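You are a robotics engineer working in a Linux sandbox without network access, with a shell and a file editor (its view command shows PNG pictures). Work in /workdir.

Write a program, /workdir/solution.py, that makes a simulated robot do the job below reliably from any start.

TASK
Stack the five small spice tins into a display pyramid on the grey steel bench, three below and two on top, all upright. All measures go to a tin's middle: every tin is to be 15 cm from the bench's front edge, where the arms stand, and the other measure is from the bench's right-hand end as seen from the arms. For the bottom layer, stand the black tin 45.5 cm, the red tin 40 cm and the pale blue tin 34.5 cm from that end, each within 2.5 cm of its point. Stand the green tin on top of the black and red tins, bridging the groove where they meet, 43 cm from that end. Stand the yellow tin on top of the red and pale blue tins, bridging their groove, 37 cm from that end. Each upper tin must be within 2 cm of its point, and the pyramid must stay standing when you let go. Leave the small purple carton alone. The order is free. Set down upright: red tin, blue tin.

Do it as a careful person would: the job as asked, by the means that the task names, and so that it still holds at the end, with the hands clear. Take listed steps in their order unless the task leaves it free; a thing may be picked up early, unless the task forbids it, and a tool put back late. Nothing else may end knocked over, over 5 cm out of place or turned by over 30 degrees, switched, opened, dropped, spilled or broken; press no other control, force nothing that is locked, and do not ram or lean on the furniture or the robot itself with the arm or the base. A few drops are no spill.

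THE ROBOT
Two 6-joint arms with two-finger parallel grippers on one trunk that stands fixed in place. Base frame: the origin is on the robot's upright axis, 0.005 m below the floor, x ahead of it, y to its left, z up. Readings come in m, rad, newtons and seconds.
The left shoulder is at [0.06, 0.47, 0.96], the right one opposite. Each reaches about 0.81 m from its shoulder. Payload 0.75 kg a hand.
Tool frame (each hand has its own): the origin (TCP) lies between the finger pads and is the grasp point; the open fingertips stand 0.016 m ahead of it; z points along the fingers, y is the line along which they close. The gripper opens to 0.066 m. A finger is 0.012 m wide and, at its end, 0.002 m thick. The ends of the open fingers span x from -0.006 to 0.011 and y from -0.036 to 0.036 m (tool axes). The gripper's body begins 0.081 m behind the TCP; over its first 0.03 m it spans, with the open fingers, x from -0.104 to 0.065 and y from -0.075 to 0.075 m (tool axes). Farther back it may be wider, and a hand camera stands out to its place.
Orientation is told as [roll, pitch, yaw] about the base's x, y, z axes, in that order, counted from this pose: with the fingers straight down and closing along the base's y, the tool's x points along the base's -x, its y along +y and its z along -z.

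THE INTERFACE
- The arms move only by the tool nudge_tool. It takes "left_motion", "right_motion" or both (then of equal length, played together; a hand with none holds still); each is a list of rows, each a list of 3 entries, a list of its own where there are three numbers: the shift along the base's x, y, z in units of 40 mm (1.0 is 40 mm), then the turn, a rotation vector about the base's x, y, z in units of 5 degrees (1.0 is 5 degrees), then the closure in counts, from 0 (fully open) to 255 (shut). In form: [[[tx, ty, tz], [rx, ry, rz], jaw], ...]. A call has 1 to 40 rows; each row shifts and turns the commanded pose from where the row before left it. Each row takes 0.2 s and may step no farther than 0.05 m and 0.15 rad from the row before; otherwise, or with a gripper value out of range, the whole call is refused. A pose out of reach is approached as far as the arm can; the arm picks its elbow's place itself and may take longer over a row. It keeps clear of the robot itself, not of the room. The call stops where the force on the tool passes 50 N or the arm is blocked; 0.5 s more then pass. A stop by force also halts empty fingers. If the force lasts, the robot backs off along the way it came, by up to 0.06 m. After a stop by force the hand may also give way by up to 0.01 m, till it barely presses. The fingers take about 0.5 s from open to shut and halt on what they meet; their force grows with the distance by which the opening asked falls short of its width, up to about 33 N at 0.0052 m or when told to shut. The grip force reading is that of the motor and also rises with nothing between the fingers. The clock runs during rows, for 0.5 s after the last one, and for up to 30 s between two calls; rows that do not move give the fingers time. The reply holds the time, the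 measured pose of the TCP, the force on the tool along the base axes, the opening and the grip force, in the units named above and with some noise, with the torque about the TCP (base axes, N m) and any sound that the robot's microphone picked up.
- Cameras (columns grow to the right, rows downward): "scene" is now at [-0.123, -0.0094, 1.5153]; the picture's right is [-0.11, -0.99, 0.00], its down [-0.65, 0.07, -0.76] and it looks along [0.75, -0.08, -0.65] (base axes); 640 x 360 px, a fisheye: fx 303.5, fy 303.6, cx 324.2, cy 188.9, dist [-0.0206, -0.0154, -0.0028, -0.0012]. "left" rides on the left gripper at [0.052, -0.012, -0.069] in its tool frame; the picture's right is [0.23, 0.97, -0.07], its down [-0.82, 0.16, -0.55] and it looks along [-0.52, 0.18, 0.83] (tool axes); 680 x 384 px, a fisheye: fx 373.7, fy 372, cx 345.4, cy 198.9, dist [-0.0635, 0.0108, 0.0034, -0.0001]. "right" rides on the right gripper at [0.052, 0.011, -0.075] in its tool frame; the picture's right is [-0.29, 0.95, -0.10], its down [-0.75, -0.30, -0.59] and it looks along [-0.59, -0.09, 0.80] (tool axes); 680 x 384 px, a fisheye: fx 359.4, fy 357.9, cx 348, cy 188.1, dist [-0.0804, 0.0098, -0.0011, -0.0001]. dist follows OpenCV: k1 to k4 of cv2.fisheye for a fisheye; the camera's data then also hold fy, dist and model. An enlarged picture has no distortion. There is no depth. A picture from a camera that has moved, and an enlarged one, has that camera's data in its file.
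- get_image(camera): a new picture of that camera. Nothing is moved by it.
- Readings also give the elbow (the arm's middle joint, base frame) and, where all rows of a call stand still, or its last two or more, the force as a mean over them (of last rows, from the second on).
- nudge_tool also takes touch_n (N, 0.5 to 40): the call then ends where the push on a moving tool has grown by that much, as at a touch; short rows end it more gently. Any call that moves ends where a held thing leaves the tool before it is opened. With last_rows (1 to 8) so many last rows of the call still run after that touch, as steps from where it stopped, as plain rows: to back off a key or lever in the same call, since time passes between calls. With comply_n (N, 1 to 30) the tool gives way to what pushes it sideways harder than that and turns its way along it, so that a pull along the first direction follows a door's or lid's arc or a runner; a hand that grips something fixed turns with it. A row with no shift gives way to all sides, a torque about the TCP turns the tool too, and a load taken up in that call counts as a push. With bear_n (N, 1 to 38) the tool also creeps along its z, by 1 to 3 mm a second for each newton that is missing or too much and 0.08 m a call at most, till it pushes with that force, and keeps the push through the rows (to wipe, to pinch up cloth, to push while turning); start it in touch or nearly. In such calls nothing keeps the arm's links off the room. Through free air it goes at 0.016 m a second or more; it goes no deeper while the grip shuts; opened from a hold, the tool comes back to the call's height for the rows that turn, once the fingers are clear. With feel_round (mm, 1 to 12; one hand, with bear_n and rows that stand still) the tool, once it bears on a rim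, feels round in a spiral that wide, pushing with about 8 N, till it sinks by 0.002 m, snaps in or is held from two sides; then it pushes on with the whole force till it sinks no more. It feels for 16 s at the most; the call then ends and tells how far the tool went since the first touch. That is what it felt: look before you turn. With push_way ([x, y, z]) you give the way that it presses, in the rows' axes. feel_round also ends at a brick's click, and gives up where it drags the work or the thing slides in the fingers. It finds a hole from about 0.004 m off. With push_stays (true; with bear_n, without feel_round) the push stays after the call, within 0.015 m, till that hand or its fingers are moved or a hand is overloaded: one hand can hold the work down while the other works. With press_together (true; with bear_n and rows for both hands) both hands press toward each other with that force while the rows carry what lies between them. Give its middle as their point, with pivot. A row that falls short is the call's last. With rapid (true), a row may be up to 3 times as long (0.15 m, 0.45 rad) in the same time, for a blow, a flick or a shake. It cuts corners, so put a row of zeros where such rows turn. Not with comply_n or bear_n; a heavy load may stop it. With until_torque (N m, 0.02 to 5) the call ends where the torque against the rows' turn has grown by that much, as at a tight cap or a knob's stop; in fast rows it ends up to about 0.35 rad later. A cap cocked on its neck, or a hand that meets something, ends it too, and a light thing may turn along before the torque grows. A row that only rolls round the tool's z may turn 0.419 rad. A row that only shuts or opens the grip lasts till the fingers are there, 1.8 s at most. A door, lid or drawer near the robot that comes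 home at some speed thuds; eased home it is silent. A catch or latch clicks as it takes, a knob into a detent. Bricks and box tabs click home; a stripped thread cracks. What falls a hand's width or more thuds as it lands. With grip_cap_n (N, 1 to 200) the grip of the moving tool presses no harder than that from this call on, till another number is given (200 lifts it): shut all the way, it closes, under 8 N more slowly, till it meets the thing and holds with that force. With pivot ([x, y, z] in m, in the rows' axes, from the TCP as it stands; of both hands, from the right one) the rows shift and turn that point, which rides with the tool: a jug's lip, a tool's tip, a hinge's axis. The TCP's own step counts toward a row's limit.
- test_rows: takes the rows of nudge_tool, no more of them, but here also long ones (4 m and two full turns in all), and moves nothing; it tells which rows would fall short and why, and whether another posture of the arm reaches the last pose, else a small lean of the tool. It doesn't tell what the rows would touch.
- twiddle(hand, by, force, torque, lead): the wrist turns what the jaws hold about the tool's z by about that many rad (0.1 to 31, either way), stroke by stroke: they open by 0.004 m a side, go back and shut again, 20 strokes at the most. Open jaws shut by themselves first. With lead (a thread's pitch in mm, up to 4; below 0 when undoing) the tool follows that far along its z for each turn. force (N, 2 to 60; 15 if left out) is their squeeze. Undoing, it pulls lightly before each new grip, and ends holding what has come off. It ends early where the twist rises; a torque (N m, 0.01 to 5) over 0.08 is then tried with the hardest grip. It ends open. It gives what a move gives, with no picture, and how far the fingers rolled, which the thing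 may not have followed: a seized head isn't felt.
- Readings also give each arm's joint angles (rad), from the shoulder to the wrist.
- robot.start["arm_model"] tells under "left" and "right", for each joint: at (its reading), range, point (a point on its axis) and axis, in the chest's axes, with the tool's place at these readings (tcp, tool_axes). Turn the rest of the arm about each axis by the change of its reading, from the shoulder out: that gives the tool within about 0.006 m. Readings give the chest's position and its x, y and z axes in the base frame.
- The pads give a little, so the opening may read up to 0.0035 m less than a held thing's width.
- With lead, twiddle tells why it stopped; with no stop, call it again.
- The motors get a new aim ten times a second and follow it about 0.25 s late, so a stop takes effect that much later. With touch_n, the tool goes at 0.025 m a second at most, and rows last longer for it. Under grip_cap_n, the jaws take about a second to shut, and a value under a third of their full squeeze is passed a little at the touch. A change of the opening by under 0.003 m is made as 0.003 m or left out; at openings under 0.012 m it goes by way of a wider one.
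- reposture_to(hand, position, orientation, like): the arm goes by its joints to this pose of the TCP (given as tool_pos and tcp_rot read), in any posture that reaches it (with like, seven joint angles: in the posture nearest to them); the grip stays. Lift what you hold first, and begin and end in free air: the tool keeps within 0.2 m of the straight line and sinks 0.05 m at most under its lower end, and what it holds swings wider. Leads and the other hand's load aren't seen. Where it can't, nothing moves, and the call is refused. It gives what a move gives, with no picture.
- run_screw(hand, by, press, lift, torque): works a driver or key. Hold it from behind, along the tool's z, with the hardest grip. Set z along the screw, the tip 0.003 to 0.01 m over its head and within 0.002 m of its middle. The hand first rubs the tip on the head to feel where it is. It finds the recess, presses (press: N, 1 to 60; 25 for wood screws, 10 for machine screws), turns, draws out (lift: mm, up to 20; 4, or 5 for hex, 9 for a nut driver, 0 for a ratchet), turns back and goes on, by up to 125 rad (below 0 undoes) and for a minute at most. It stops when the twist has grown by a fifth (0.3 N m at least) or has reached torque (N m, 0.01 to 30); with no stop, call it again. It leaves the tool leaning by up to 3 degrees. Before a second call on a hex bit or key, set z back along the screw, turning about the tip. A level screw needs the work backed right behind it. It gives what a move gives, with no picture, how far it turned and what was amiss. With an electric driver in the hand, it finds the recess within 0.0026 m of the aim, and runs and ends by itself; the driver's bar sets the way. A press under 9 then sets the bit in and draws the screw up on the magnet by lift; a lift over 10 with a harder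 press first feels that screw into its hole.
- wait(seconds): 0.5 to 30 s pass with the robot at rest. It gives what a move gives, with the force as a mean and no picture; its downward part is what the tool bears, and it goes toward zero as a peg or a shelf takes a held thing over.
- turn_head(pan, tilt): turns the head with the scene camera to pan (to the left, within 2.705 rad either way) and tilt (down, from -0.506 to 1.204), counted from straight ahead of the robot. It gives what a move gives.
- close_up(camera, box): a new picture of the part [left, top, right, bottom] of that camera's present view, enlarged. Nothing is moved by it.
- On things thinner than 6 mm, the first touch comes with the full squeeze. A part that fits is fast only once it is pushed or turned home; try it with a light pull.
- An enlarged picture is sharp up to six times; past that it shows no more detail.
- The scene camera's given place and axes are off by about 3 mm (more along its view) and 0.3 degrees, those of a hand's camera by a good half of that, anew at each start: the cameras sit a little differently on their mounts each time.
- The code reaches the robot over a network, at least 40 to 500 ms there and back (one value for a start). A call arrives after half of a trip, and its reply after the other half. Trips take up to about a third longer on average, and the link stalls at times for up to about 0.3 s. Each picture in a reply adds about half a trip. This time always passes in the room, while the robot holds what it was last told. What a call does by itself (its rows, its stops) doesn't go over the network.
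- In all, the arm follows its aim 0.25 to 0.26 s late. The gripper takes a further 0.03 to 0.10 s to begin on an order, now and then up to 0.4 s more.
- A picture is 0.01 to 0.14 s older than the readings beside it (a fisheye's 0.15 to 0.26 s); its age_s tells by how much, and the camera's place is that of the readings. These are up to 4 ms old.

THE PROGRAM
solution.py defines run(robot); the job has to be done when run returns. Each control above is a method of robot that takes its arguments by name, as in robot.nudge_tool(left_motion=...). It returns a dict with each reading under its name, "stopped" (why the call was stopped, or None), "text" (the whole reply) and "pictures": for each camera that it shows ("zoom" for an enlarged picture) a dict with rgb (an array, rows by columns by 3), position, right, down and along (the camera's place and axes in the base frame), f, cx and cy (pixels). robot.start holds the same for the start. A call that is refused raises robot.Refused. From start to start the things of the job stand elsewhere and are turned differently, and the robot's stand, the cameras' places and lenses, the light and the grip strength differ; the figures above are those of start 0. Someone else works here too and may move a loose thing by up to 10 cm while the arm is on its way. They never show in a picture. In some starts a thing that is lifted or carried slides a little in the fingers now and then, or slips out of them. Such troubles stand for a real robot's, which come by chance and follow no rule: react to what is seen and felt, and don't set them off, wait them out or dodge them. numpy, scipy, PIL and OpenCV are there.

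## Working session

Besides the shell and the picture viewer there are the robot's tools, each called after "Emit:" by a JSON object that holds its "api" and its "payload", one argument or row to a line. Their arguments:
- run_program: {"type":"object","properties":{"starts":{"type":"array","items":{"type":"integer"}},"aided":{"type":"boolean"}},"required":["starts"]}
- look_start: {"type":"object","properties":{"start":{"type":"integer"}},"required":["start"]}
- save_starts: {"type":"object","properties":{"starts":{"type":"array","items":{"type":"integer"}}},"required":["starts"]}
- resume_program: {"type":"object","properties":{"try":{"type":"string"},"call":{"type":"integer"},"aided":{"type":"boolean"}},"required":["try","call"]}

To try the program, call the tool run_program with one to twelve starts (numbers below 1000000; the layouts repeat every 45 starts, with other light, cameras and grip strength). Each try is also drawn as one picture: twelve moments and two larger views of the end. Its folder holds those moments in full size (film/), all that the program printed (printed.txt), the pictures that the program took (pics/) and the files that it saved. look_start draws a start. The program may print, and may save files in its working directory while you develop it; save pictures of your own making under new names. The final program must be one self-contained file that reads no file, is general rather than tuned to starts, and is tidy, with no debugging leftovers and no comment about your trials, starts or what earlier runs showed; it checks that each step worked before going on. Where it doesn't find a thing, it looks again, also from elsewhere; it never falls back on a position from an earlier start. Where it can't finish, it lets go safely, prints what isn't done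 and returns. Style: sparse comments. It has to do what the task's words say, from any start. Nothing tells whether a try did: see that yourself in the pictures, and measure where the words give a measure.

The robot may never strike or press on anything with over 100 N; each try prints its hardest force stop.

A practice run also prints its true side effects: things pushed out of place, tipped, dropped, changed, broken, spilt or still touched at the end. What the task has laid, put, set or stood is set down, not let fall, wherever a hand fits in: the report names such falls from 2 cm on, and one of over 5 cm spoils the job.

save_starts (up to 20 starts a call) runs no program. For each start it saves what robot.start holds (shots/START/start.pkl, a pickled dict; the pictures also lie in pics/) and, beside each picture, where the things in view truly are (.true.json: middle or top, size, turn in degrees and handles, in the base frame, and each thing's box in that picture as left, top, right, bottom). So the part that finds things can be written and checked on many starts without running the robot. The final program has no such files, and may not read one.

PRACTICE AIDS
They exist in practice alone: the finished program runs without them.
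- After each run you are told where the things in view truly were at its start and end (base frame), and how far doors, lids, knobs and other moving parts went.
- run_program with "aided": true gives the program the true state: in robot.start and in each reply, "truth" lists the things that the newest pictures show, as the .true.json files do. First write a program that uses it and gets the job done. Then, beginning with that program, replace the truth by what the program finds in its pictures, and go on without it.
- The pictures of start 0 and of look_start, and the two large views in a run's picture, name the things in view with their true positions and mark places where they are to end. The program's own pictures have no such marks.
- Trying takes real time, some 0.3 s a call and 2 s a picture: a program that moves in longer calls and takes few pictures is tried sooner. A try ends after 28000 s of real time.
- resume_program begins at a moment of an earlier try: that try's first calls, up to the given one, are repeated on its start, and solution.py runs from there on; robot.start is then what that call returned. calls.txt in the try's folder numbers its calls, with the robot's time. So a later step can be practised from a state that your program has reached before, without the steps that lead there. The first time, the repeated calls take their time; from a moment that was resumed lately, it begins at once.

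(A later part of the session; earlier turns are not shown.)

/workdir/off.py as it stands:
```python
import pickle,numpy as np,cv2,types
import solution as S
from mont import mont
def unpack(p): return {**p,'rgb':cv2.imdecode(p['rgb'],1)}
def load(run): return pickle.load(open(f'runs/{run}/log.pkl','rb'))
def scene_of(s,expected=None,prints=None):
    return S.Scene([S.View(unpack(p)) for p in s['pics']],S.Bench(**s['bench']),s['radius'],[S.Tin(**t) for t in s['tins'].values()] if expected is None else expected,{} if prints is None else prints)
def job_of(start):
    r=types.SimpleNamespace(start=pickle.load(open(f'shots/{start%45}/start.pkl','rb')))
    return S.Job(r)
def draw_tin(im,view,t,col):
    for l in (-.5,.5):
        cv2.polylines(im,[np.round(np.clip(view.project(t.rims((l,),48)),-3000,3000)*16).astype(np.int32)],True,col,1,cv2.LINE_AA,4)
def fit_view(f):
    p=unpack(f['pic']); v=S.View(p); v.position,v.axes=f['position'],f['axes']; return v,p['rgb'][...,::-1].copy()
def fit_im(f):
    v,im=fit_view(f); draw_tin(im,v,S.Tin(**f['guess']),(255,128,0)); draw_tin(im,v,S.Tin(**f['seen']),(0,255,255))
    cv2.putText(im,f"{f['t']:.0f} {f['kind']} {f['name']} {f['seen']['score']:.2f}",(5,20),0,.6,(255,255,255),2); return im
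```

```bash
cd /workdir && cat src/g_job.py | head -c 29000
```

```text
# ---------------------------------------------------------------- the job

HEAD_POSES = ((-0.1, 0.72), (-0.3, 0.66), (0.15, 0.8))
MOST_TRANSFERS = 40
USUAL_BENCH_HEIGHT, USUAL_RADIUS = 0.9, 0.023  # first guesses; both are measured before anything is touched


def succeeds(step, *arguments):
    try:
        step(*arguments)
    except Trouble as trouble:
        print("Trouble:", trouble)
        note("TROUBLE", trouble)  #DEV
        return False
    return True


class Job:
    def __init__(self, robot):
        self.robot = robot
        self.calibration = Calibration(np.array(robot.start["pictures"]["scene"]["position"]))
        self.arms = [Arm(robot, side, self.calibration) for side in ("left", "right")]
        self.wide = self.bench = self.scene = self.last_put = self.waiting = None
        self.radius = USUAL_RADIUS
        self.expected, self.prints = {}, {}
        self.puts, self.moves_aside = dict.fromkeys(PYRAMID, 0), dict.fromkeys(PYRAMID, 0)
        self.not_set_down, self.failed_poses = set(), []

    # Looking

    def face(self, pan, tilt):
        self.robot.turn_head(pan=pan, tilt=tilt)
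        self.robot.wait(seconds=0.5)
        self.wide = View(self.robot.get_image(camera="scene")["pictures"]["scene"])
        self.calibration.eye = self.wide.position

    def close_up(self, points):
        height, width = self.wide.frame.shape
        pixels = np.clip(self.wide.project(np.array(points)), 0, [width, height])
        box = np.r_[pixels.min(0), pixels.max(0)].round().astype(int).tolist()
        try:
            return View(self.robot.close_up(camera="scene", box=box)["pictures"]["zoom"])
        except self.robot.Refused as refusal:
            raise Trouble(f"no close-up: {refusal}") from refusal

    def strip_view(self, from_end):
        return self.close_up([self.bench.point(from_end + side, depth) + rise * UP
                              for side in (-0.17, 0.17) for depth, rise in ((0.0, 0.0), (0.28, 0.08))])

    def locate_bench(self):
        for head in HEAD_POSES:
            self.face(*head)
            views = [self.close_up([(x, y, USUAL_BENCH_HEIGHT) for x in (0.33, 0.78) for y in span])
                     for span in ((-0.75, -0.3), (-0.42, 0.1), (0.02, 0.56))]
            self.bench = find_bench(views, USUAL_BENCH_HEIGHT)
            if self.bench:
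                return
        raise Trouble("the bench's edges are not to be seen")

    def survey(self, size_doubt=0.0):
        for head in (None, *HEAD_POSES[1:], HEAD_POSES[0]):
            if head:
                self.face(*head)
            views = [self.strip_view(from_end) for from_end in (0.15, 0.42, 0.69, 0.96)]
            self.scene = Scene(views, self.bench, self.radius, list(self.expected.values()), self.prints, size_doubt)
            check_scene(self)  #DEV
            if self.scene.complete:
                break
        else:
            self.search_from_above()
        self.expected.update(self.scene.tins)
        if self.last_put:
            (name, target, *sighting), self.last_put = self.last_put, None
            tin = self.scene.tins.get(name)
            if tin and tin.upright and tin.apart(target) < 0.02:
                self.calibration.observe(*sighting, tin)

    def search_from_above(self):
        """Look for missing tins with the hand cameras, which see behind the others."""
        for from_end in np.arange(0.2, 1.0, 0.125):
            place = self.scene.standing_at(from_end, 0.12)
            arm = min(self.arms, key=lambda arm: np.linalg.norm(place.centre - arm.shoulder))
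            pose = viewpoint(arm, place, arm.bearing(place.centre), 0.25, 0.16)
            if not self.scene.complete and succeeds(self.go, arm, pose):
                self.scene.find_tins([arm.view()], [])
                check_scene(self)  #DEV
            self.park(arm)

    def check_others(self, name, start, end):
        """Someone else may have moved a tin on this stretch of the bench since the last survey."""
        first, last = (self.bench.measures(place.centre)[0] for place in (start, end))
        middles = np.linspace(first, last, 1 + int(np.ceil(abs(last - first) / 0.27)))
        moved = self.scene.moved_tins([self.strip_view(middle) for middle in middles])
        moved.pop(name, None)
        if moved:
            self.scene.tins.update(moved)
            raise Trouble("other tins have moved: " + ", ".join(moved))

    def sight(self, arm, name, guess, limit):
        view = arm.view()
        seen = max((tin_ahead(view, guess, doubt) for doubt in (0.015, 0.05)), key=lambda tin: tin.score)
        check_fit("ahead" if limit > 0.02 else "last", name, view, seen, guess)  #DEV
        shown = outline(view, guess.centre, guess.axis, guess.radius)[2].sum()
        if seen.score < 0.36 * min(shown / FULL_OUTLINE, 1) or np.linalg.norm(seen.centre - guess.centre) > limit:
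            raise Trouble(f"the {name} tin is not where it was")
        return seen

    def inspect(self, arm, name, pose):
        """Where a hand camera sees a tin from a pose; this also teaches the calibration."""
        mapped = self.scene.tins[name]
        self.go(arm, pose)
        seen = arm.in_tool(self.sight(arm, name, mapped, 0.035))
        self.calibration.observe(arm, arm.reading(), seen, mapped)
        return arm.on_map(seen)

    def sight_twice(self, arm):
        tins = self.scene.tins
        name = min(tins, key=lambda name: np.linalg.norm(tins[name].centre - arm.shoulder))
        tins[name].radius = self.radius
        for offset in (-0.5, 0.5):
            self.inspect(arm, name, viewpoint(arm, tins[name], arm.bearing(tins[name].centre) + offset, 0.4, 0.1))

    def measure(self):
        """Find the bench, the tins' size and, with the hand cameras, the bench's true height."""
        for arm in self.arms:
            self.park(arm)
        self.locate_bench()
        self.survey(size_doubt=0.0008)
        if not self.scene.tins:
            raise Trouble("no tin is to be seen")
        self.radius = float(np.median([tin.radius for tin in self.scene.tins.values()]))
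        for arm in self.arms:
            self.calibration.trust_fingertips(arm, arm.working_pose())
        sighted = []
        for arm in self.arms * 3:
            if arm not in sighted and self.scene.tins:
                if succeeds(self.sight_twice, arm):
                    sighted.append(arm)
                self.park(arm)
                if arm not in sighted:
                    self.survey()
        if not sighted:
            raise Trouble("the bench's height could not be measured")
        scale, eye = self.calibration.take_scale(), self.wide.position
        self.bench = replace(self.bench, corner=eye + scale * (self.bench.corner - eye))
        self.radius *= scale
        self.expected = {}

    # Handling

    def go(self, arm, pose):
        arm.move(*route(self.scene, arm, pose, self.scene.obstacles()), rest=3)

    def park(self, arm):
        """Swing an empty hand out of the scene camera's way."""
        yaw = 0.9 * np.sign(arm.shoulder[1])
        pose = np.array([*(arm.shoulder + 0.29 * heading(yaw) + 0.16 * UP), yaw / 2, 0.3])
        ahead = np.array([*(arm.shoulder + (0.28, 0, 0.16)), 0, 0.3])
        for _ in range(3):
            corners = [ahead] if arm.bearing(arm.pose[:3]) * yaw < 0 else [pose]
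            if self.scene:
                corners = route(self.scene, arm, corners[0], self.scene.obstacles())
            if np.linalg.norm(arm.pose[:3] - pose[:3]) < 0.02 or succeeds(arm.move, *corners, pose):
                return
        raise Trouble(f"the {arm.side} arm is blocked")

    def check_held(self, arm):
        """Update where the held tin sits in the fingers; tells how far it had moved."""
        view, guess = arm.view(), arm.on_map(arm.held)
        seen = tin_in_hand(view, guess, arm.tool()[1])
        check_fit("held", None, view, seen, guess)  #DEV
        if seen.score < 0.36:
            return 0.0
        arm.held = arm.in_tool(seen)
        return seen.apart(guess)

    def pick(self, transfer):
        arm, name = transfer.arm, transfer.name
        mapped = self.scene.tins[name]
        seen = self.inspect(arm, name, viewpoint(arm, mapped, *transfer.pick[3:]))
        pose = shifted(transfer.pick, seen.centre - mapped.centre)
        above = arm.reachable(shifted(pose, FINGER_LIFT * UP))
        arm.move(shifted(above, 0.02 * UP), above, pace=0.025)
        arm.settle(0.003, 0.008)
        self.check_others(name, mapped, transfer.target)
        self.sight(arm, name, seen, 0.01)
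        arm.trim[2] = max(arm.trim[2], -0.003)  # on the way down the arm sags by itself
        arm.move(pose, pace=0.012)
        arm.settle(0.0025, 0.003)
        arm.grip(SHUT)
        if abs(arm.gap() + 0.0015 - 2 * self.radius) > 0.005:
            raise Trouble(f"the fingers have not closed on the {name} tin")
        held = arm.in_tool(seen)
        arm.held = replace(held, centre=held.centre * [1, 0, 1], axis=unit(held.axis * [1, 0, 1]))
        self.not_set_down.add(name)
        arm.move(above, pace=0.015)
        arm.settle(0.008, 0.006)
        if self.check_held(arm) > 0.02:
            self.put_straight_down(transfer)
            raise Trouble(f"the {name} tin has slid too far for a safe grip")

    def putting_pose(self, transfer):
        """The planned pose, corrected for how the tin sits in the fingers."""
        held, pose = transfer.arm.held, transfer.put.copy()
        wanted = transfer.target.axis @ tool_axes(pose)
        pose[4] += turn_between(wanted * [1, 0, 1], held.axis * [1, 0, 1])[1]
        pose[:3] = transfer.target.centre - tool_axes(pose) @ held.centre
        return pose

    def carry(self, transfer):
        """Bring the held tin to just above its target, coming in from the side that is free."""
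        arm, target = transfer.arm, transfer.target
        obstacles = self.scene.obstacles(transfer.name)
        beside = [unit(target.centre - thing.centre) for thing in obstacles if thing.beside(target, 0.025)]
        arrival = 0.075 * UP if len(beside) > 1 else 0.038 * UP + 0.018 * sum(beside, np.zeros(3)) * [1, 1, 0]
        goal = arm.reachable(shifted(self.putting_pose(transfer), arrival))
        arm.move(*route(self.scene, arm, goal, obstacles), pace=0.03)
        arm.settle(0.003, 0.012)
        self.check_others(transfer.name, target, target)
        self.check_held(arm)
        arm.move(shifted(self.putting_pose(transfer), (arrival[2] - 0.008) * UP), pace=0.01)
        for _ in range(3):
            arm.move(shifted(self.putting_pose(transfer), 0.01 * UP), pace=0.007)
            if self.check_held(arm) < 0.0025:
                break
        arm.settle()

    def touch_down(self, transfer, pose):
        """Lower until the tool no longer follows because the tin is borne."""
        arm, heights = transfer.arm, []
        for height in np.arange(arm.pose[2] - pose[2] - 0.007, -0.03, -0.003):
            arm.move(shifted(pose, height * UP), pace=0.004)
            heights.append(arm.tool()[0][2] - pose[2])
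            steps = 3 if heights[-1] < 0.004 else 5
            if len(heights) >= steps and heights[-steps] - heights[-1] < 0.0015:
                self.not_set_down.discard(transfer.name)
                self.last_put = transfer.name, transfer.target, arm, arm.reading(), arm.held
                self.scene.tins[transfer.name], arm.held = arm.on_map(arm.held), None
                return
        raise Trouble("nothing bears the tin")

    def put(self, transfer):
        self.carry(transfer)
        self.touch_down(transfer, self.putting_pose(transfer))
        self.expected[transfer.name] = transfer.target

    def put_nearby(self, transfer):
        """Set the held tin down where it came from, where it was going or on a free spot, whichever is handiest."""
        arm, name = transfer.arm, transfer.name
        self.check_held(arm)
        tin = arm.on_map(arm.held)
        planner = Planner(self.scene, [arm], 0.003, self.failed_poses)
        k = np.abs(wrapped(GRIP_ANGLES - np.arctan2(-arm.held.axis[0], -arm.held.axis[2]))).argmin()
        options = []
        for spot, cost in ((self.scene.tins[name], 0), (transfer.target, 0), *planner.free_spots(name)):
            if self.scene.can_stand(name, spot):
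                costs, poses = planner.grips(arm, spot, (name,))
                cost += costs[k] + 40 * spot.apart(tin)
                options.append(replace(transfer, target=spot, put=poses[k], cost=cost))
        if not cheapest(options):
            raise Trouble("no place for the tin is within reach")
        foot = tin.rims()[:, 2].min() - self.bench.corner[2]
        arm.move(arm.reachable(shifted(arm.measured_pose(), max(0.035 - foot, 0.01) * UP)), pace=0.012)
        self.put(cheapest(options))

    def put_straight_down(self, transfer):
        arm = transfer.arm
        arm.move(arm.measured_pose())
        foot = arm.on_map(arm.held).rims()[:, 2].min() - self.bench.corner[2]
        self.touch_down(transfer, shifted(arm.pose, -foot * UP))

    def let_go(self, arm):
        arm.held = None
        arm.grip(OPEN)
        clear = arm.pose.copy()
        clear[2] = arm.tool()[0][2] + FINGER_LIFT + 0.02
        arm.move(arm.reachable(clear), pace=0.015)
        succeeds(arm.settle, 0.01, 0.01)

    def perform(self, transfer):
        """Whatever happens, this ends with the tin out of the hand and the hand parked."""
        arm = transfer.arm
        if not succeeds(self.pick, transfer):
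            self.failed_poses.append(transfer.pick)
        elif not succeeds(self.put, transfer) and arm.held:
            self.failed_poses.append(transfer.put)
        for remedy in (self.put_nearby, self.put_nearby, self.put_straight_down, self.put_straight_down):
            if arm.held:
                succeeds(remedy, transfer)
        if not any(succeeds(self.let_go, arm) for _ in range(3)):
            raise Trouble(f"the {arm.side} hand does not come clear")
        self.park(arm)

    # Deciding

    def target(self, name):
        """Where a tin belongs: on its point, kept off its neighbours, or over the groove beneath it."""
        from_end, beneath = PYRAMID[name]
        tins = self.scene.tins
        target = self.scene.standing_at(from_end, FROM_FRONT, len(beneath) // 2)
        if beneath:
            groove = np.mean([tins[other].centre for other in beneath], axis=0) + target.height * UP
            target.centre = groove + np.clip(target.centre - groove, -0.0015, 0.0015)
        for other, tin in tins.items():
            offset = target.centre - tin.centre
            if other != name and abs(offset[2]) < 0.01 and self.miss(other) < 0.02:
                target.centre += unit(offset) * max(2 * self.radius + 0.006 - np.linalg.norm(offset), 0)
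        return target

    def miss(self, name):
        """How far a tin is from the point that the task names."""
        from_end, beneath = PYRAMID[name]
        tin = self.scene.tins.get(name)
        if not tin or not tin.upright:
            return np.inf
        return np.linalg.norm(tin.centre - self.scene.standing_at(from_end, FROM_FRONT, len(beneath) // 2).centre)

    def placed(self, name):
        beneath = PYRAMID[name][1]
        if name in self.not_set_down or self.miss(name) > 0.016 or not all(self.placed(other) for other in beneath):
            return False
        loaded = any(name in below and self.miss(other) < 0.03 for other, (_, below) in PYRAMID.items())
        off = np.linalg.norm(self.scene.tins[name].centre - self.target(name).centre)
        return loaded or off < (0.006 if self.puts[name] < 2 else 0.011)

    def next_transfer(self):
        """Fallen tins come first, then one for which room has just been made, then the building order."""
        tins = self.scene.tins
        placed = set(filter(self.placed, tins))
        loose = [name for name in PYRAMID if name in tins and name not in placed]
        ready = [name for name in loose if tins[name].upright and placed.issuperset(PYRAMID[name][1])]
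        urgent = [name for name in loose if not tins[name].upright] + [name for name in loose if name == self.waiting]
        movable = {name for name in tins if self.moves_aside[name] < 5}
        for name in dict.fromkeys(urgent + ready):
            target = self.target(name) if name in ready else None
            for kept, margin in product((placed, set()), (0.008, 0.003)):
                planner = Planner(self.scene, self.arms, margin, self.failed_poses, placed)
                transfer = planner.next_transfer(name, target, movable - kept)
                if transfer:
                    self.puts[name] += transfer.target is target
                    self.moves_aside[transfer.name] += transfer.name != name
                    self.waiting = name if transfer.name != name else None
                    return transfer
        return None

    def build(self):
        self.measure()
        self.survey()
        for _ in range(MOST_TRANSFERS):
            transfer = self.next_transfer()
            if not transfer:
                return
            check_plan(self, transfer)  #DEV
            self.perform(transfer)
            self.survey()

    def report(self):
        undone = [name for name in PYRAMID if not (self.scene and self.placed(name))]
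        if undone:
            print("Not done: these tins are not in their places:", ", ".join(undone))
        else:
            print("The pyramid stands. Off their points by:",
                  ", ".join(f"{name} {1000 * self.miss(name):.0f} mm" for name in PYRAMID))


def run(robot):
    robot = Recorder(robot)  #DEV
    job = Job(robot)
    try:
        job.build()
    except (Trouble, robot.Refused) as trouble:
        print("Stopped:", trouble)
    finally:  #DEV
        robot.save()  #DEV
    job.report()
```

```bash
cd /workdir && cat t_un.py && cat src/d_scene.py && cat t_cw.py | head -120
```

```text
from fake import *
import json,os
def unaided(run,level):
    Z=sorted(int(f.split('_')[0]) for f in os.listdir(f'runs/{run}/pics') if f.endswith('zoom.png'))
    def pic(n):
        p=json.load(open(f'runs/{run}/pics/{n:03d}_zoom.json')); p['rgb']=cv2.imread(f'runs/{run}/pics/{n:03d}_zoom.png')[...,::-1]; return S.View(p)
    job=job_of(int(run.split('start')[1]))
    job.bench=S.find_bench([pic(n) for n in Z[:3]],level)
    job.radius=float(np.median([t.radius for t in S.Scene([pic(n) for n in Z[3:7]],job.bench,.023,[],{},.0008).tins.values()]))
    job.scene=S.Scene([pic(n) for n in Z[-4:]],job.bench,job.radius,[],{})
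    return job,Z
if __name__=='__main__':
    job,Z=unaided('028_start912805',.907); T=job.scene.tins; c=job.scene.carton
    print({n:(job.bench.measures(t.centre)*1000).round().tolist() for n,t in T.items()},T['yellow'].centre,c.centre,c.centre[2]+c.height/2-.907)
    a=job.arms[0]; p,m=S.grip_poses(a,T['yellow']); p=p[m]; B=a.balls(.066)
    sp=np.minimum(a.spare_reach(p),a.spare_reach(S.shifted(p,.045*S.UP))); g=c.distance(S.ball_centres(p,B))-B[:,3]
    for k in np.argsort(-np.minimum(sp,g.min(1)))[:8]: print(np.degrees([p[k,3]-a.bearing(p[k,:3]),p[k,4]]).round(),'spare',round(sp[k]*1000),round(float(a.spare_reach(p[k]))*1000),'gap',round(g[k].min()*1000),'ball',g[k].argmin())
    v=job.scene.views[2]; im=cv2.imread(f'runs/028_start912805/pics/{Z[-2]:03d}_zoom.png'); draw_tin(im,v,c,(0,255,255))
    v=job.scene.views[3]; im2=cv2.imread(f'runs/028_start912805/pics/{Z[-1]:03d}_zoom.png'); draw_tin(im2,v,c,(0,255,255)); mont([im2,im],2,'v/carton.png')


class Scene:
    """What close-ups of the bench's front strip show: tins by name, the carton, and bare places."""

    STEP = 0.004

    def __init__(self, views, bench, radius, expected, prints, size_doubt=0.0):
        self.views, self.bench, self.radius, self.prints = views, bench, radius, prints
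        self.grid = bench.point(np.arange(0, 1.2, self.STEP)[:, None], np.arange(0, 0.34, self.STEP))
        self.ways = freedoms(0.003 * np.eye(3)[:2], [0.08 * UP], growths=[size_doubt])
        self.floors = (0,) if size_doubt else (0, SLENDERNESS * radius)
        self.tins = {}
        self.find_tins(views, expected)
        self.carton = self.find_carton()
        self.room = self.bare_distances()

    @property
    def complete(self):
        return len(self.tins) == len(PYRAMID)

    def bench_grey(self, view):
        pixels = view.project(self.grid[:, 3:50])
        inside = view.inside(pixels)
        return np.median(sample(view.image, pixels[inside]), axis=0) if inside.any() else view.image.mean((0, 1))

    def standing_guesses(self, views, expected):
        return [(view, tin) for view in views for tin in expected] + [
            (view, tin) for view in views for floor in self.floors
            for tin in lid_candidates(view, self.bench, floor, self.radius, 8)]

    def find_tins(self, views, expected):
        """Upright tins first; any that are then missing may lie or stand on their lids."""
        for view in views:
            for tin in self.tins.values():
                view.cover(tin.rims())
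        guesses = self.standing_guesses(views, expected)
        self.name_tins(views, guesses, 1)
        if not self.complete:
            places = self.grid.reshape(-1, 3)
            raised = places + SLENDERNESS * self.radius * UP
            places = np.vstack([places, *(raised[tin.distance(raised) < 0.006] for tin in self.tins.values())])
            guesses += [(view, tin) for view in views for tin in lying_candidates(view, places, self.radius, 8)]
            self.name_tins(views, guesses + [(view, replace(tin, axis=-tin.axis)) for view, tin in guesses], 3)

    def moved_tins(self, views):
        """Tins that newer views show clearly where the map has none."""
        newer = copy(self)
        newer.tins, newer.prints = {}, dict(self.prints)
        newer.name_tins(views, self.standing_guesses(views, self.tins.values()), 1)
        note("AGAIN", [(n, round(t.score, 2), round(1000 * min(map(t.apart, self.tins.values())))) for n, t in newer.tins.items()])  #DEV
        return {name: tin for name, tin in newer.tins.items()
                if tin.score > 0.55 and min(map(tin.apart, self.tins.values())) > 0.015}

    def name_tins(self, views, guesses, effort):
        """Take the most convincing candidate first, so that tins behind it are judged by what shows of them."""
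        greys = {view: self.bench_grey(view) for view in views}
        candidates = [(view, search_tin(view, guess, self.ways, 1.2, 200 * effort, 2 * effort))
                      for view, guess in guesses if view.inside(view.project(guess.rims())).all()]
        while True:
            options = [(value, name, view, tin) for view, tin in candidates
                       for name, value in self.values(view, tin, greys[view]) if value > 0.38]
            if not options:
                return
            value, name, view, tin = max(options, key=lambda option: option[0])
            tin = self.tins[name] = replace(fit_tin(view, tin, self.ways, 1.5), score=value)
            label = label_print(view, tin)
            self.prints[name] = max(label, self.prints.get(name, label), key=np.count_nonzero)
            for view in views:
                view.cover(tin.rims())

    def values(self, view, tin, grey):
        """How well a candidate passes for each missing tin: by outline, colours and the label seen on it before."""
        score = outline_score(view, tin.centre, tin.axis, tin.radius)
        if score < 0.3 or any(other.distance(tin.centre) < 0.7 * self.radius for other in self.tins.values()):
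            return
        label = label_print(view, tin)
        for name, misfit in label_misfits(view, tin, grey).items():
            if name not in self.tins:
                known = (likeness(self.prints[name], label) - 0.7) * (label != 0).mean() if name in self.prints else 0
                yield name, score - 0.6 * max(misfit - 0.1, 0) + 0.5 * known

    def find_carton(self):
        """An upright cylinder that holds the carton, found by its purple band."""
        grid = self.grid[:, :55] + 0.045 * UP
        purple = np.zeros(grid.shape[:2], bool)
        for view in self.views:
            pixels = view.project(grid)
            r, g, b = np.moveaxis(sample(view.image, pixels) - self.bench_grey(view), -1, 0)
            purple |= (r - g > 0.25) & (b - g > 0.2) & view.visible(pixels)
        patches, count = ndimage.label(ndimage.binary_dilation(purple, iterations=2))
        sizes = np.bincount(patches[purple], minlength=count + 1)
        if sizes.max() < 10:
            return None
        middle = grid[purple & (patches == sizes.argmax())].mean(0)
        middle += 0.015 * unit((middle - self.views[0].position) * [1, 1, 0])
        return Tin(middle + (0.02 - SLENDERNESS * 0.045 / 2) * UP, UP, 0.045)

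    def bare_distances(self):
        """For each place on the bench, the distance to the nearest thing that is not a tin."""
        busy = np.zeros(self.grid.shape[:2], bool)
        for view in self.views:
            strong = (np.linalg.norm(view.field(2.0), axis=-1) > 0.6) * cv2.erode(view.unexplained, np.ones((21, 21)))
            busy |= sample(cv2.dilate(strong, np.ones((5, 5))), view.project(self.grid)) > 0.5
        busy[:, :4] = False
        patches, _ = ndimage.label(busy)
        busy &= np.bincount(patches.ravel())[patches] > 20
        busy[:, -1] = True
        return ndimage.distance_transform_edt(~busy) * self.STEP

    def room_at(self, points):
        cells = np.clip((self.bench.measures(points) / self.STEP).round().astype(int), 0, np.array(self.room.shape) - 1)
        return self.room[cells[..., 0], cells[..., 1]]

    def obstacles(self, *without):
        return [tin for name, tin in self.tins.items() if name not in without] + ([self.carton] if self.carton else [])

    def can_stand(self, name, spot):
        others = self.obstacles(name)
        borne = spot.centre[2] - self.bench.corner[2] < spot.height or sum(map(spot.rests_on, others)) == 2
        return borne and not any(other.beside(spot, 0) for other in others)

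    def standing_at(self, from_end, from_front, layer=0):
        return Tin(self.bench.point(from_end, from_front) + (layer + 0.5) * SLENDERNESS * self.radius * UP,
                   UP, self.radius)
from fake import *
C=pickle.load(open('scenes.pkl','rb')); START={}
def make(k):
    c=C[k]
    if k not in START: START[k]=pickle.load(open(f'shots/{k}/start.pkl','rb'))
    job=S.Job(types.SimpleNamespace(start=START[k])); s=job.scene=S.Scene.__new__(S.Scene)
    s.bench=job.bench=S.Bench(**c['bench']); s.radius=job.radius=c['radius']; s.room=c['room']; s.carton=c['carton'] and S.Tin(**c['carton'])
    s.tins={n:S.Tin(**t) for n,t in c['tins'].items()}; s.views=[types.SimpleNamespace(position=c['eye'])]
    return job
def case(k,seed):
    rng=np.random.default_rng([k,seed]); job=make(k); name=list(S.PYRAMID)[rng.integers(5)]
    if seed>=200: job.calibration.state[1:7]=rng.normal(0,1.3,6)
    for _ in range(12 if rng.random()<.6 else 0):
        t=job.next_transfer()
        if not t or t.name==name: break
        job.scene.tins[t.name]=t.target
    src=job.scene.tins[name]
    for i in range(400):
        T=replace(src,centre=src.centre+rng.uniform(.05,.1)*S.heading(rng.uniform(0,6.28)))
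        gap=min(o.distance(T.centre) for o in job.scene.obstacles(name))-T.radius
        if job.bench.measures(T.centre)[1]>.035 and job.scene.room_at(T.centre)>.03 and gap>.004 and (seed<100 or i>200 or gap<.022): break
    job.scene.tins[name]=T
    return job,f"{name} {(job.bench.measures(T.centre)*1000).round()} gap{gap*1000:.0f}"
if __name__=='__main__':
    res=[]
    cases=eval(sys.argv[1])
    for k,seed in cases:
        job,d=case(k,seed); ok,out=rollout(job); res.append((ok,len(out)))
        if not ok or len(out)>11: print((k,seed),ok,len(out),d,' | '.join(o.split('] ')[0] for o in out[:7]).replace(', ',','),flush=True)
    print(len(res),np.mean(res,axis=0))
```

```bash
cd /workdir && cat src/e_arm.py
```

```text
# ---------------------------------------------------------------- the arms
# A pose is (x, y, z, yaw, tilt): the fingers close on a level line and lean by tilt from straight down toward yaw.

OPEN, SHUT, FULL_GAP = 0, 255, 0.066
SWING_FRICTION = 0.0025  # rad by which the first joint lags
SHOULDER_SAG, SHOULDER_FRICTION = 0.044, 0.044  # the second joint's lag for each metre that the wrist stands out


def tool_axes(poses):
    tilt = poses[..., 4:]
    y = heading(poses[..., 3] + np.pi / 2)
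    z = np.sin(tilt) * heading(poses[..., 3]) - np.cos(tilt) * UP
    return np.stack([np.cross(y, z), y, z], -1)


def shifted(poses, shift):
    return np.concatenate([poses[..., :3] + shift, poses[..., 3:]], -1)


def steps_through(poses, pace):
    """Poses for successive rows, easing in and out of each corner."""
    steps = [poses[0][None]]
    for a, b in zip(poses, poses[1:]):
        rows = max(np.linalg.norm((b - a)[:3]) / pace, np.linalg.norm((b - a)[3:]) / 0.13)
        shares = np.linspace(0, 1, int(np.ceil(1.4 * rows)) + 1)[1:, None]
        steps.append(a + (b - a) * (0.3 * shares + 0.35 * (1 - np.cos(np.pi * shares))))
    return np.vstack(steps)


class Calibration:
    """Kalman filter for the errors between the arms' readings and the scene camera's map.

    States, in units of their likely size: the map's scale, the scene camera's mount (6),
    then for each arm its joint offsets (6), sag (2) and hand camera mount (3).
    """

    def __init__(self, eye):
        self.eye = eye
        self.state, self.covariance = np.zeros(29), np.eye(29)

    def effects(self, arm, point, axes):
        """Turn and shift of the tool that each state causes."""
        effects = np.zeros((29, 6))
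        ray = point - self.eye
        mount = np.vstack([0.003 * np.eye(3), np.cross(0.005 * np.eye(3), ray)])
        effects[:7, 3:] = [0.015 * ray, *(mount - np.outer(mount[:, 2] / ray[2], ray))]
        joints = np.array([[*axis, *np.cross(axis, point - pivot)] for pivot, axis in arm.joints(point, axes)])
        own = effects[7:18] if arm.side == "left" else effects[18:]
        own[:6] = joints * np.radians([1, 1, 1.2, 2.5, 2, 3])[:, None]
        own[6:8] = joints[1:3] * joints[1:3, 5:] * 0.015
        own[8:, 3:] = 0.0025 * axes.T
        return effects

    def true_pose(self, arm, point, axes):
        error = self.state @ self.effects(arm, point, axes)
        return point + error[3:], turn(error[:3]) @ axes

    def read_pose(self, arm, point, axes):
        read = point, axes
        for _ in range(3):
            error = self.state @ self.effects(arm, *read)
            read = point - error[3:], turn(-error[:3]) @ axes
        return read

    def update(self, slopes, misses):
        spread = slopes @ self.covariance @ slopes.T + np.eye(len(misses))
        surprise = misses @ np.linalg.solve(spread, misses)
        note("surprise", round(surprise, 1), misses.round(1))  #DEV
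        spread *= max(1.0, surprise / 20) ** 2
        gain = np.linalg.solve(spread, slopes @ self.covariance).T
        self.state += gain @ misses
        self.covariance -= gain @ slopes @ self.covariance

    def trust_fingertips(self, arm, pose):
        """The joint offsets turn the hand much more than they shift it."""
        slopes = self.effects(arm, pose[:3], tool_axes(pose))[:, 3:].T / 0.005
        slopes[:, :7] = 0
        self.update(slopes, -slopes @ self.state)

    def observe(self, arm, reading, in_tool, mapped):
        """Learn from a tin whose place is known both in the tool's frame and on the map."""
        point, axes = self.true_pose(arm, *reading)
        seen = in_tool.moved(axes, point)
        effects = self.effects(arm, *reading)
        place = effects[:, 3:] + np.cross(effects[:, :3], (seen.centre + mapped.centre) / 2 - point)
        lean = np.cross(effects[:, :3], (seen.axis + mapped.axis) / 2)
        self.update(np.vstack([place.T / 0.0015, lean.T / 0.015]),
                    np.r_[(mapped.centre - seen.centre) / 0.0015, (mapped.axis - seen.axis) / 0.015])

    def take_scale(self):
        """The factor that brings the map to its true size; the caller applies it."""
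        scale, self.state[0] = 1 / (1 + 0.015 * self.state[0]), 0
        return scale


class Arm:
    def __init__(self, robot, side, calibration):
        self.robot, self.side, self.calibration = robot, side, calibration
        self.readings = robot.start
        model = robot.start["arm_model"][side]
        chain = np.array([model["point"][1], model["point"][3], model["point"][5], model["tcp"]])
        self.shoulder = chain[0] + robot.start["chest position"]
        self.upper_arm, self.forearm, self.hand = np.linalg.norm(np.diff(chain, axis=0), axis=1)
        self.stretch = self.upper_arm + self.forearm - 0.003
        self.command = point, axes = self.reading()
        camera = robot.start["pictures"][side]
        self.camera = (np.array(camera["position"]) - 0.006 * np.array(camera["along"]) - point) @ axes
        self.pose = self.measured_pose()
        self.trim, self.twist = np.zeros(3), np.zeros(3)
        self.sliding = np.zeros(2)  # which way the first two joints last went, from -1 to 1
        self.stopped = False
        self.jaw = OPEN
        self.held = None

    def reading(self):
        rotation = Rotation.from_euler("xyz", self.readings[self.side + "_tcp_rot"]).as_matrix()
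        return np.array(self.readings[self.side + "_tool_pos"]), rotation @ np.diag([-1.0, 1.0, -1.0])

    def tool(self):
        return self.calibration.true_pose(self, *self.reading())

    def bearing(self, points):
        offset = points - self.shoulder
        return np.arctan2(offset[..., 1], offset[..., 0])

    def nearest_yaw(self, points, yaw):
        return self.bearing(points) + wrapped(yaw - self.bearing(points))

    def measured_pose(self):
        point, axes = self.tool()
        yaw = self.nearest_yaw(point, np.arctan2(-axes[0, 1], axes[1, 1]))
        return np.array([*point, yaw, np.arctan2(axes[:, 2] @ heading(yaw), -axes[2, 2])])

    def gap(self):
        return self.readings[self.side + "_finger_gap"]

    def joints(self, points, axes):
        """Pivot and axis of each of the six joints, with the elbow up."""
        wrist = points - self.hand * axes[..., 2]
        way = unit(wrist - self.shoulder)
        span = np.minimum(np.linalg.norm(wrist - self.shoulder, axis=-1, keepdims=True), self.stretch)
        hinge = unit(np.cross(UP, way))
        along = (self.upper_arm ** 2 - self.forearm ** 2 + span ** 2) / (2 * span)
        elbow = self.shoulder + along * way + np.sqrt(self.upper_arm ** 2 - along ** 2) * np.cross(way, hinge)
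        forearm = unit(wrist - elbow)
        return ((self.shoulder, UP), (self.shoulder, hinge), (elbow, hinge), (wrist, forearm),
                (wrist, unit(np.cross(forearm, axes[..., 2]))), (wrist, axes[..., 2]))

    def drift(self):
        """How far the map lies from the readings at a typical working pose."""
        pose = self.working_pose()
        effects = self.calibration.effects(self, pose[:3], tool_axes(pose))
        return self.calibration.state[:7] @ effects[:7, 3:]

    def working_pose(self):
        yaw = -0.6 * np.sign(self.shoulder[1])
        return np.array([*(self.shoulder + 0.55 * heading(yaw)), yaw, 0.4])

    def spare_reach(self, poses):
        """Reach left over at each pose; negative where the arm cannot take it."""
        axes = tool_axes(poses)
        _, (_, hinge), _, (wrist, forearm), (_, bend), _ = self.joints(poses[..., :3] - self.drift(), axes)
        fold = (forearm * axes[..., 2]).sum(-1)
        turnable = ((fold > np.cos(2.08)) & (fold < np.cos(0.25)) & ((hinge * bend).sum(-1) > np.cos(2.0))
                    & ((bend * axes[..., 1]).sum(-1) > np.cos(2.75)))
        return np.where(turnable, self.stretch - np.linalg.norm(wrist - self.shoulder, axis=-1), -1)

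    def drawn_in(self, points, axes, spare=0.0):
        """Points moved level toward the shoulder as far as it takes to reach them."""
        wrist = points - self.hand * axes[..., 2] - self.shoulder
        level = wrist * [1, 1, 0]
        limit = np.sqrt((self.stretch - spare) ** 2 - wrist[..., 2:] ** 2)
        return points - unit(level) * (np.linalg.norm(level, axis=-1, keepdims=True) - limit).clip(0)

    def reachable(self, poses):
        points = poses[..., :3] - self.drift()
        return shifted(poses, self.drawn_in(points, tool_axes(poses), 0.003) - points)

    def balls(self, gap):
        """The hand as balls (x, y, z, radius) in the tool's frame."""
        balls = [(*self.camera, 0.015), (-0.085, 0, -0.112, 0.033), (0, 0, -0.13, 0.04)]
        balls += [(0, y, -0.1, 0.026) for y in np.linspace(-0.056, 0.056, 5)]
        for z, width, radius in ((0.013, 0.005, 0.003), (0.002, 0.006, 0.005), (-0.012, 0.009, 0.007),
                                 (-0.028, 0.012, 0.01), (-0.045, 0.016, 0.013), (-0.065, 0.008, 0.015)):
            balls += [(0.001 + x * width, y * (gap / 2 + radius), z, radius) for x in (-1, 1) for y in (-1, 1)]
        return np.array(balls)

    def send(self, rows):
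        for first in range(0, len(rows), 40):
            try:
                self.readings = self.robot.nudge_tool(**{self.side + "_motion": rows[first:first + 40]})
                stopped = self.readings["stopped"]
                why = stopped or ("out of reach" if "out of reach" in self.readings["text"] else None)
            except self.robot.Refused as refusal:
                stopped, why = None, f"refused: {refusal}"
            if why:
                note("STOP", why)  #DEV
                self.command, self.pose, self.stopped = self.reading(), self.measured_pose(), bool(stopped)
                self.trim, self.twist = np.zeros(3), np.zeros(3)
            if self.held and self.gap() < 1.5 * self.held.radius:
                self.held, why = None, "the tin has left the fingers"
            if why:
                raise Trouble(f"{self.side} arm: {why}")

    def follow(self, points, axes, rest, shoulder_rests=False):
        """Play a path, turned about the shoulder by as much as its two joints will lag."""
        _, (_, hinge), (elbow, _), (wrist, _), _, _ = self.joints(points, axes)
        sliding = [self.sliding]
        for change in np.diff([self.bearing(wrist) / 0.0005, elbow[:, 2] / 0.0005]).T:
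            sliding.append(np.clip(sliding[-1] + change, -1, 1) * [1, not shoulder_rests])
        swing, rise = np.array(sliding).T[..., None]
        lever = np.linalg.norm((wrist - self.shoulder)[:, :2], axis=1, keepdims=True)
        lead = UP * SWING_FRICTION * swing - hinge * lever * (SHOULDER_SAG + SHOULDER_FRICTION * rise)
        lead[0] *= not self.stopped  # a stop sets the command to the measured pose
        lead = Rotation.from_rotvec(lead)
        turns = lead * Rotation.from_matrix(axes)
        shifts, spins = np.diff(lead.apply(points - self.shoulder), axis=0), (turns[1:] * turns[:-1].inv()).as_rotvec()
        rows = []
        for shift, spin in zip(shifts, spins):
            parts = int(max(np.linalg.norm(shift) / 0.048, np.linalg.norm(spin) / 0.145)) + 1
            rows += [[(shift / parts / 0.04).tolist(), (np.degrees(spin) / parts / 5).tolist(), self.jaw]] * parts
        self.command, self.sliding, self.stopped = (points[-1], axes[-1]), sliding[-1], False
        try:
            self.send(rows + [[[0, 0, 0], [0, 0, 0], self.jaw]] * rest)
        except Trouble:
            self.sliding = sliding[np.linalg.norm(wrist - self.joints(*self.command)[3][0], axis=1).argmin()]
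            raise
        trace(self)  #DEV

    def move(self, *poses, pace=0.04, rest=1):
        steps = steps_through([self.pose, *poses], pace)
        steps = np.vstack([steps, steps[-1:]]) if len(steps) == 1 else steps
        read = [self.calibration.read_pose(self, step[:3], axes) for step, axes in zip(steps, tool_axes(steps))]
        points, axes = (np.array(part) for part in zip(*read))
        axes = turn(self.twist) @ axes
        points = self.drawn_in(points + self.trim, axes)
        fading = np.linspace(1, 0, len(steps))[:, None]
        axes = turn(fading * turn_onto(axes[0], self.command[1])) @ axes
        points += fading * (self.command[0] - points[0])
        from_ends = np.linalg.norm((steps[:, None] - steps[[0, -1]]) * [1, 1, 1, 0.1, 0.2], axis=-1).min(1)
        points[1:] = self.drawn_in(points, axes, np.minimum(0.2 * from_ends, 0.012)[:, None])[1:]
        self.pose = poses[-1]
        self.follow(points, axes, rest)
        if len(steps) > 6:
            self.twist = np.clip(self.twist + 0.3 * turn_onto(self.tool()[1], tool_axes(self.pose)), -0.06, 0.06)

    def creep(self, shift):
        """A small shift by the elbow and wrist alone, while friction holds the shoulder."""
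        point, axes = self.command
        *_, (wrist, forearm), (_, bend), _ = self.joints(point, axes)
        angle = np.clip(shift @ forearm / (np.cross(wrist - point, bend) @ forearm), -0.05, 0.05)
        shares = np.linspace(0, 1, int(np.linalg.norm(shift) / 0.004) + 2)[:, None]
        self.follow(point + shares * shift, turn(shares * angle * bend) @ axes, 1, shoulder_rests=True)

    def settle(self, level=0.0015, height=0.004):
        """Correct what the soft joints have left, to within these tolerances."""
        led = np.zeros(3)
        for gain in (1, 1, 0.8, 0.8, 0.6):
            miss = self.pose[:3] - self.tool()[0]
            if np.linalg.norm(miss / [level, level, height]) < 1 or np.linalg.norm(led) > 0.025:
                break
            led += gain * miss
            self.creep(gain * miss)
        if np.linalg.norm((self.pose[:3] - self.tool()[0]) / (np.array([level, level, height]) + 0.004)) > 1:
            raise Trouble(f"{self.side} arm: does not come to its pose")
        self.trim += led

    def grip(self, jaw):
        self.jaw = jaw
        self.send([[[0, 0, 0], [0, 0, 0], value] for value in (60, 90, jaw, jaw)[jaw == OPEN:]])
        if jaw == OPEN and self.gap() < FULL_GAP - 0.008:
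            raise Trouble(f"{self.side} arm: the fingers have not opened")

    def view(self):
        """A hand camera picture, placed on the map."""
        view = View(self.robot.get_image(camera=self.side)["pictures"][self.side])
        (read_point, read_axes), (point, axes) = self.reading(), self.tool()
        view.position = point + axes @ read_axes.T @ (view.position - read_point)
        view.axes = view.axes @ read_axes @ axes.T
        return view

    def in_tool(self, tin):
        point, axes = self.tool()
        return tin.moved(axes.T, -axes.T @ point)

    def on_map(self, tin):
        point, axes = self.tool()
        return tin.moved(axes, point)
```

```bash
cd /workdir && cat fake.py | head -60 && grep -n "SLENDERNESS\|GRIP_ABOVE_MIDDLE\|FINGER_LIFT" src/*.py | head -40 && nproc
```

```text
"""Planner-only rollouts on logged scenes."""
from off import *
import sys,time,glob
from dataclasses import replace
def setup(run,k=1):
    sc=load(run)[0]; job=job_of(int(run.split('start')[1])); P={}
    job.scene=scene_of(sc[1],[],P)
    if k!=1: job.scene=scene_of(sc[k],[],P)
    job.bench,job.radius=job.scene.bench,job.scene.radius
    return job
def rollout(job,verbose=True):
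    out=[]; noise=np.random.default_rng(0)
    for _ in range(20):
        t0=time.process_time(); t=job.next_transfer()
        if not t: break
        a=t.arm; sp=min(a.spare_reach(S.shifted(p,S.FINGER_LIFT*S.UP)) for p in (t.pick,t.put))
        rel=lambda p:np.degrees([p[3]-a.bearing(p[:3]),p[4]]).round().astype(int).tolist()
        out.append(f"{t.name[:3]} {a.side[0]}>{(job.bench.measures(t.target.centre)*1000).round().astype(int).tolist()}{'L' if t.target.lying else ''} {rel(t.pick)}{rel(t.put)} c{t.cost:.0f} sp{sp*1000:.0f}"+(f" {time.process_time()-t0:.0f}s" if time.process_time()-t0>3 else ''))
        job.scene.tins[t.name]=replace(t.target,centre=t.target.centre+noise.normal(0,.0013,3)*[1,1,0])
    return all(map(job.placed,S.PYRAMID)),out
if __name__=='__main__':
    for run in [r[5:] for a in sys.argv[1:] for r in sorted(glob.glob(f'runs/{a}*'))]:
        ok,out=rollout(setup(run)); print(run,ok,len(out),' | '.join(out).replace(', ',','))
src/b_tins.py:5:SLENDERNESS = 2.58  # a tin's height in radii
src/b_tins.py:25:        return SLENDERNESS * self.radius
src/b_tins.py:91:                                           + SLENDERNESS * level[:, None] * axis)
src/b_tins.py:101:    end_shows = (sight * axis).sum(-1, keepdims=True) * np.sign(table[3]) > SLENDERNESS / 2 + 1
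src/b_tins.py:175:    top = (floor + SLENDERNESS * radius) * UP
src/b_tins.py:189:    return [Tin(top - UP * SLENDERNESS * radius / 2, UP, radius) for top in tops]
src/d_scene.py:12:        self.floors = (0,) if size_doubt else (0, SLENDERNESS * radius)
src/d_scene.py:41:            raised = places + SLENDERNESS * self.radius * UP
src/d_scene.py:97:        return Tin(middle + (0.02 - SLENDERNESS * 0.045 / 2) * UP, UP, 0.045)
src/d_scene.py:124:        return Tin(self.bench.point(from_end, from_front) + (layer + 0.5) * SLENDERNESS * self.radius * UP,
src/f_plan.py:5:GRIP_ABOVE_MIDDLE = 0.009
src/f_plan.py:6:FINGER_LIFT = 0.045  # takes the fingertips from a grip to above the lid
src/f_plan.py:37:        point, least = tin.centre + GRIP_ABOVE_MIDDLE * tin.axis + 0.004 * UP, -50
src/f_plan.py:40:        point, least = tin.centre + GRIP_ABOVE_MIDDLE * UP, 10
src/f_plan.py:57:        lifted = shifted(poses, FINGER_LIFT * UP)
src/f_plan.py:94:                between = shifted(np.linspace(picks[best], puts[best], 10), FINGER_LIFT * UP)
src/g_job.py:184:        above = arm.reachable(shifted(pose, FINGER_LIFT * UP))
src/g_job.py:278:        clear[2] = arm.tool()[0][2] + FINGER_LIFT + 0.02
2
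```

```bash
cd /workdir && sed -n 1,112p src/a_vision.py | head -60 && sed -n 1,75p src/b_tins.py
```

```text
"""Stack five spice tins into a 3 + 2 pyramid on the bench.

The scene camera maps the bench and the tins; the hand cameras tie each arm to that map and watch the held tin.
One tin is moved at a time, and the bench is surveyed again after every move.
"""
from copy import copy
from dataclasses import dataclass, replace
from itertools import combinations, product

import cv2
import numpy as np
from scipy import ndimage, signal
from scipy.spatial.transform import Rotation

UP = np.array([0.0, 0.0, 1.0])

# The job, in building order: distance from the bench's right end, and the tins underneath.
FROM_FRONT = 0.15
PYRAMID = {"black": (0.455, ()), "red": (0.40, ()), "blue": (0.345, ()),
           "green": (0.43, ("black", "red")), "yellow": (0.37, ("red", "blue"))}


class Trouble(Exception):
    """A step did not go as planned."""


# ---------------------------------------------------------------- geometry and pictures

def unit(v):
    return v / (np.linalg.norm(v, axis=-1, keepdims=True) + 1e-12)


def turn(rotvec):
    return Rotation.from_rotvec(rotvec).as_matrix()


def turn_between(a, b):
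    axis = np.cross(a, b)
    return unit(axis) * np.arctan2(np.linalg.norm(axis), a @ b)


def turn_onto(axes, goal):
    return Rotation.from_matrix(goal @ axes.T).as_rotvec()


def wrapped(angle):
    return (angle + np.pi) % (2 * np.pi) - np.pi


def heading(angle):
    return np.stack([np.cos(angle), np.sin(angle), np.zeros_like(angle)], -1)


def sample(image, pixels):
    """Bilinear samples at pixel positions of any shape; zero outside the image."""
    flat = pixels.reshape(-1, 2).astype(np.float32)
    grid = np.pad(flat, ((0, -len(flat) % 256), (0, 0))).reshape(-1, 256, 2)
    values = cv2.remap(image, grid, None, cv2.INTER_LINEAR)
    return values.reshape(grid.size // 2, -1)[:len(flat)].reshape(pixels.shape[:-1] + image.shape[2:])



# ---------------------------------------------------------------- tins in pictures

SLENDERNESS = 2.58  # a tin's height in radii

# Three bands of each label against the bench's grey, as logarithms: brightness, red/green, blue/green.
BANDS = ((0.38, 0.28), (0.22, 0.06), (0.0, -0.38))
LABELS = {"black": ((-0.9, 0.11, -0.09), (-0.09, 0.11, -0.16), (-1.13, 0.1, -0.04)),
          "red": ((-0.69, 0.93, -0.12), (0.02, 0.21, -0.16), (-0.89, 0.98, -0.15)),
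          "blue": ((0.09, -0.02, 0.0), (0.02, -0.03, 0.01), (-0.04, -0.01, -0.01)),
          "green": ((0.1, 0.03, -0.13), (-0.54, -0.19, -0.34), (-0.7, -0.2, -0.32)),
          "yellow": ((-0.2, 0.22, -0.5), (-0.12, 0.18, -0.5), (-0.25, 0.18, -0.49))}


@dataclass
class Tin:
    centre: np.ndarray
    axis: np.ndarray
    radius: float
    score: float = 0.0

    @property
    def height(self):
        return SLENDERNESS * self.radius

    @property
    def upright(self):
        return self.axis[2] > 0.9

    @property
    def lying(self):
        return abs(self.axis[2]) < 0.7

    def moved(self, rotation, shift):
        return replace(self, centre=rotation @ self.centre + shift, axis=rotation @ self.axis)

    def apart(self, other):
        return np.linalg.norm(self.centre - other.centre) + self.height / 2 * np.linalg.norm(self.axis - other.axis)

    def rests_on(self, other):
        offset = self.centre - other.centre
        return offset[2] > 1.5 * self.radius and np.linalg.norm(offset[:2]) < 2 * self.radius

    def beside(self, other, gap):
        return self.distance(other.centre) < other.radius + gap and not other.rests_on(self)

    def rims(self, levels=(-0.5, 0.5), count=24):
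        across = unit(np.cross(self.axis, np.eye(3)[np.abs(self.axis).argmin()]))
        ring = self.radius * turn(np.arange(count)[:, None] * 2 * np.pi / count * self.axis) @ across
        return np.vstack([self.centre + level * self.height * self.axis + ring for level in levels])

    def distance(self, points):
        offset = points - self.centre
        along = offset @ self.axis
        out = np.sqrt(np.maximum((offset * offset).sum(-1) - along * along, 0)) - self.radius
        over = np.abs(along) - self.height / 2
        return np.hypot(out.clip(0), over.clip(0)) + np.minimum(np.maximum(out, over), 0)


def outline_table():
    """Rows: share of the visible half-angle, fixed angle, radius, level, runs along the axis."""
    rows = []
    for radius, level, count in ((0.99, 0.5, 16), (0.99, 0.417, 16), (0.985, -0.412, 16), (0.945, -0.5, 10)):
        rows += [(share, 0, radius, level, 0) for share in np.linspace(-0.88, 0.88, count)]
    for radius, level, count in ((0.99, 0.5, 12), (0.895, 0.5, 18), (0.85, 0.458, 14), (0.96, -0.5, 14)):
        rows += [(0, angle, radius, level, 0) for angle in np.linspace(1.4, 2 * np.pi - 1.4, count)]
    for radius, level in ((0.48, 0.455), (0.595, 0.455), (0.86, -0.5)):
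        rows += [(0, angle, radius, level, 0) for angle in np.arange(14) * np.pi / 7]
    for share in (-1, 1):
        rows += [(share, 0, 0.995, level, 1) for level in np.linspace(-0.38, 0.4, 16)]
    return np.array(rows).T


OUTLINE = outline_table()
```

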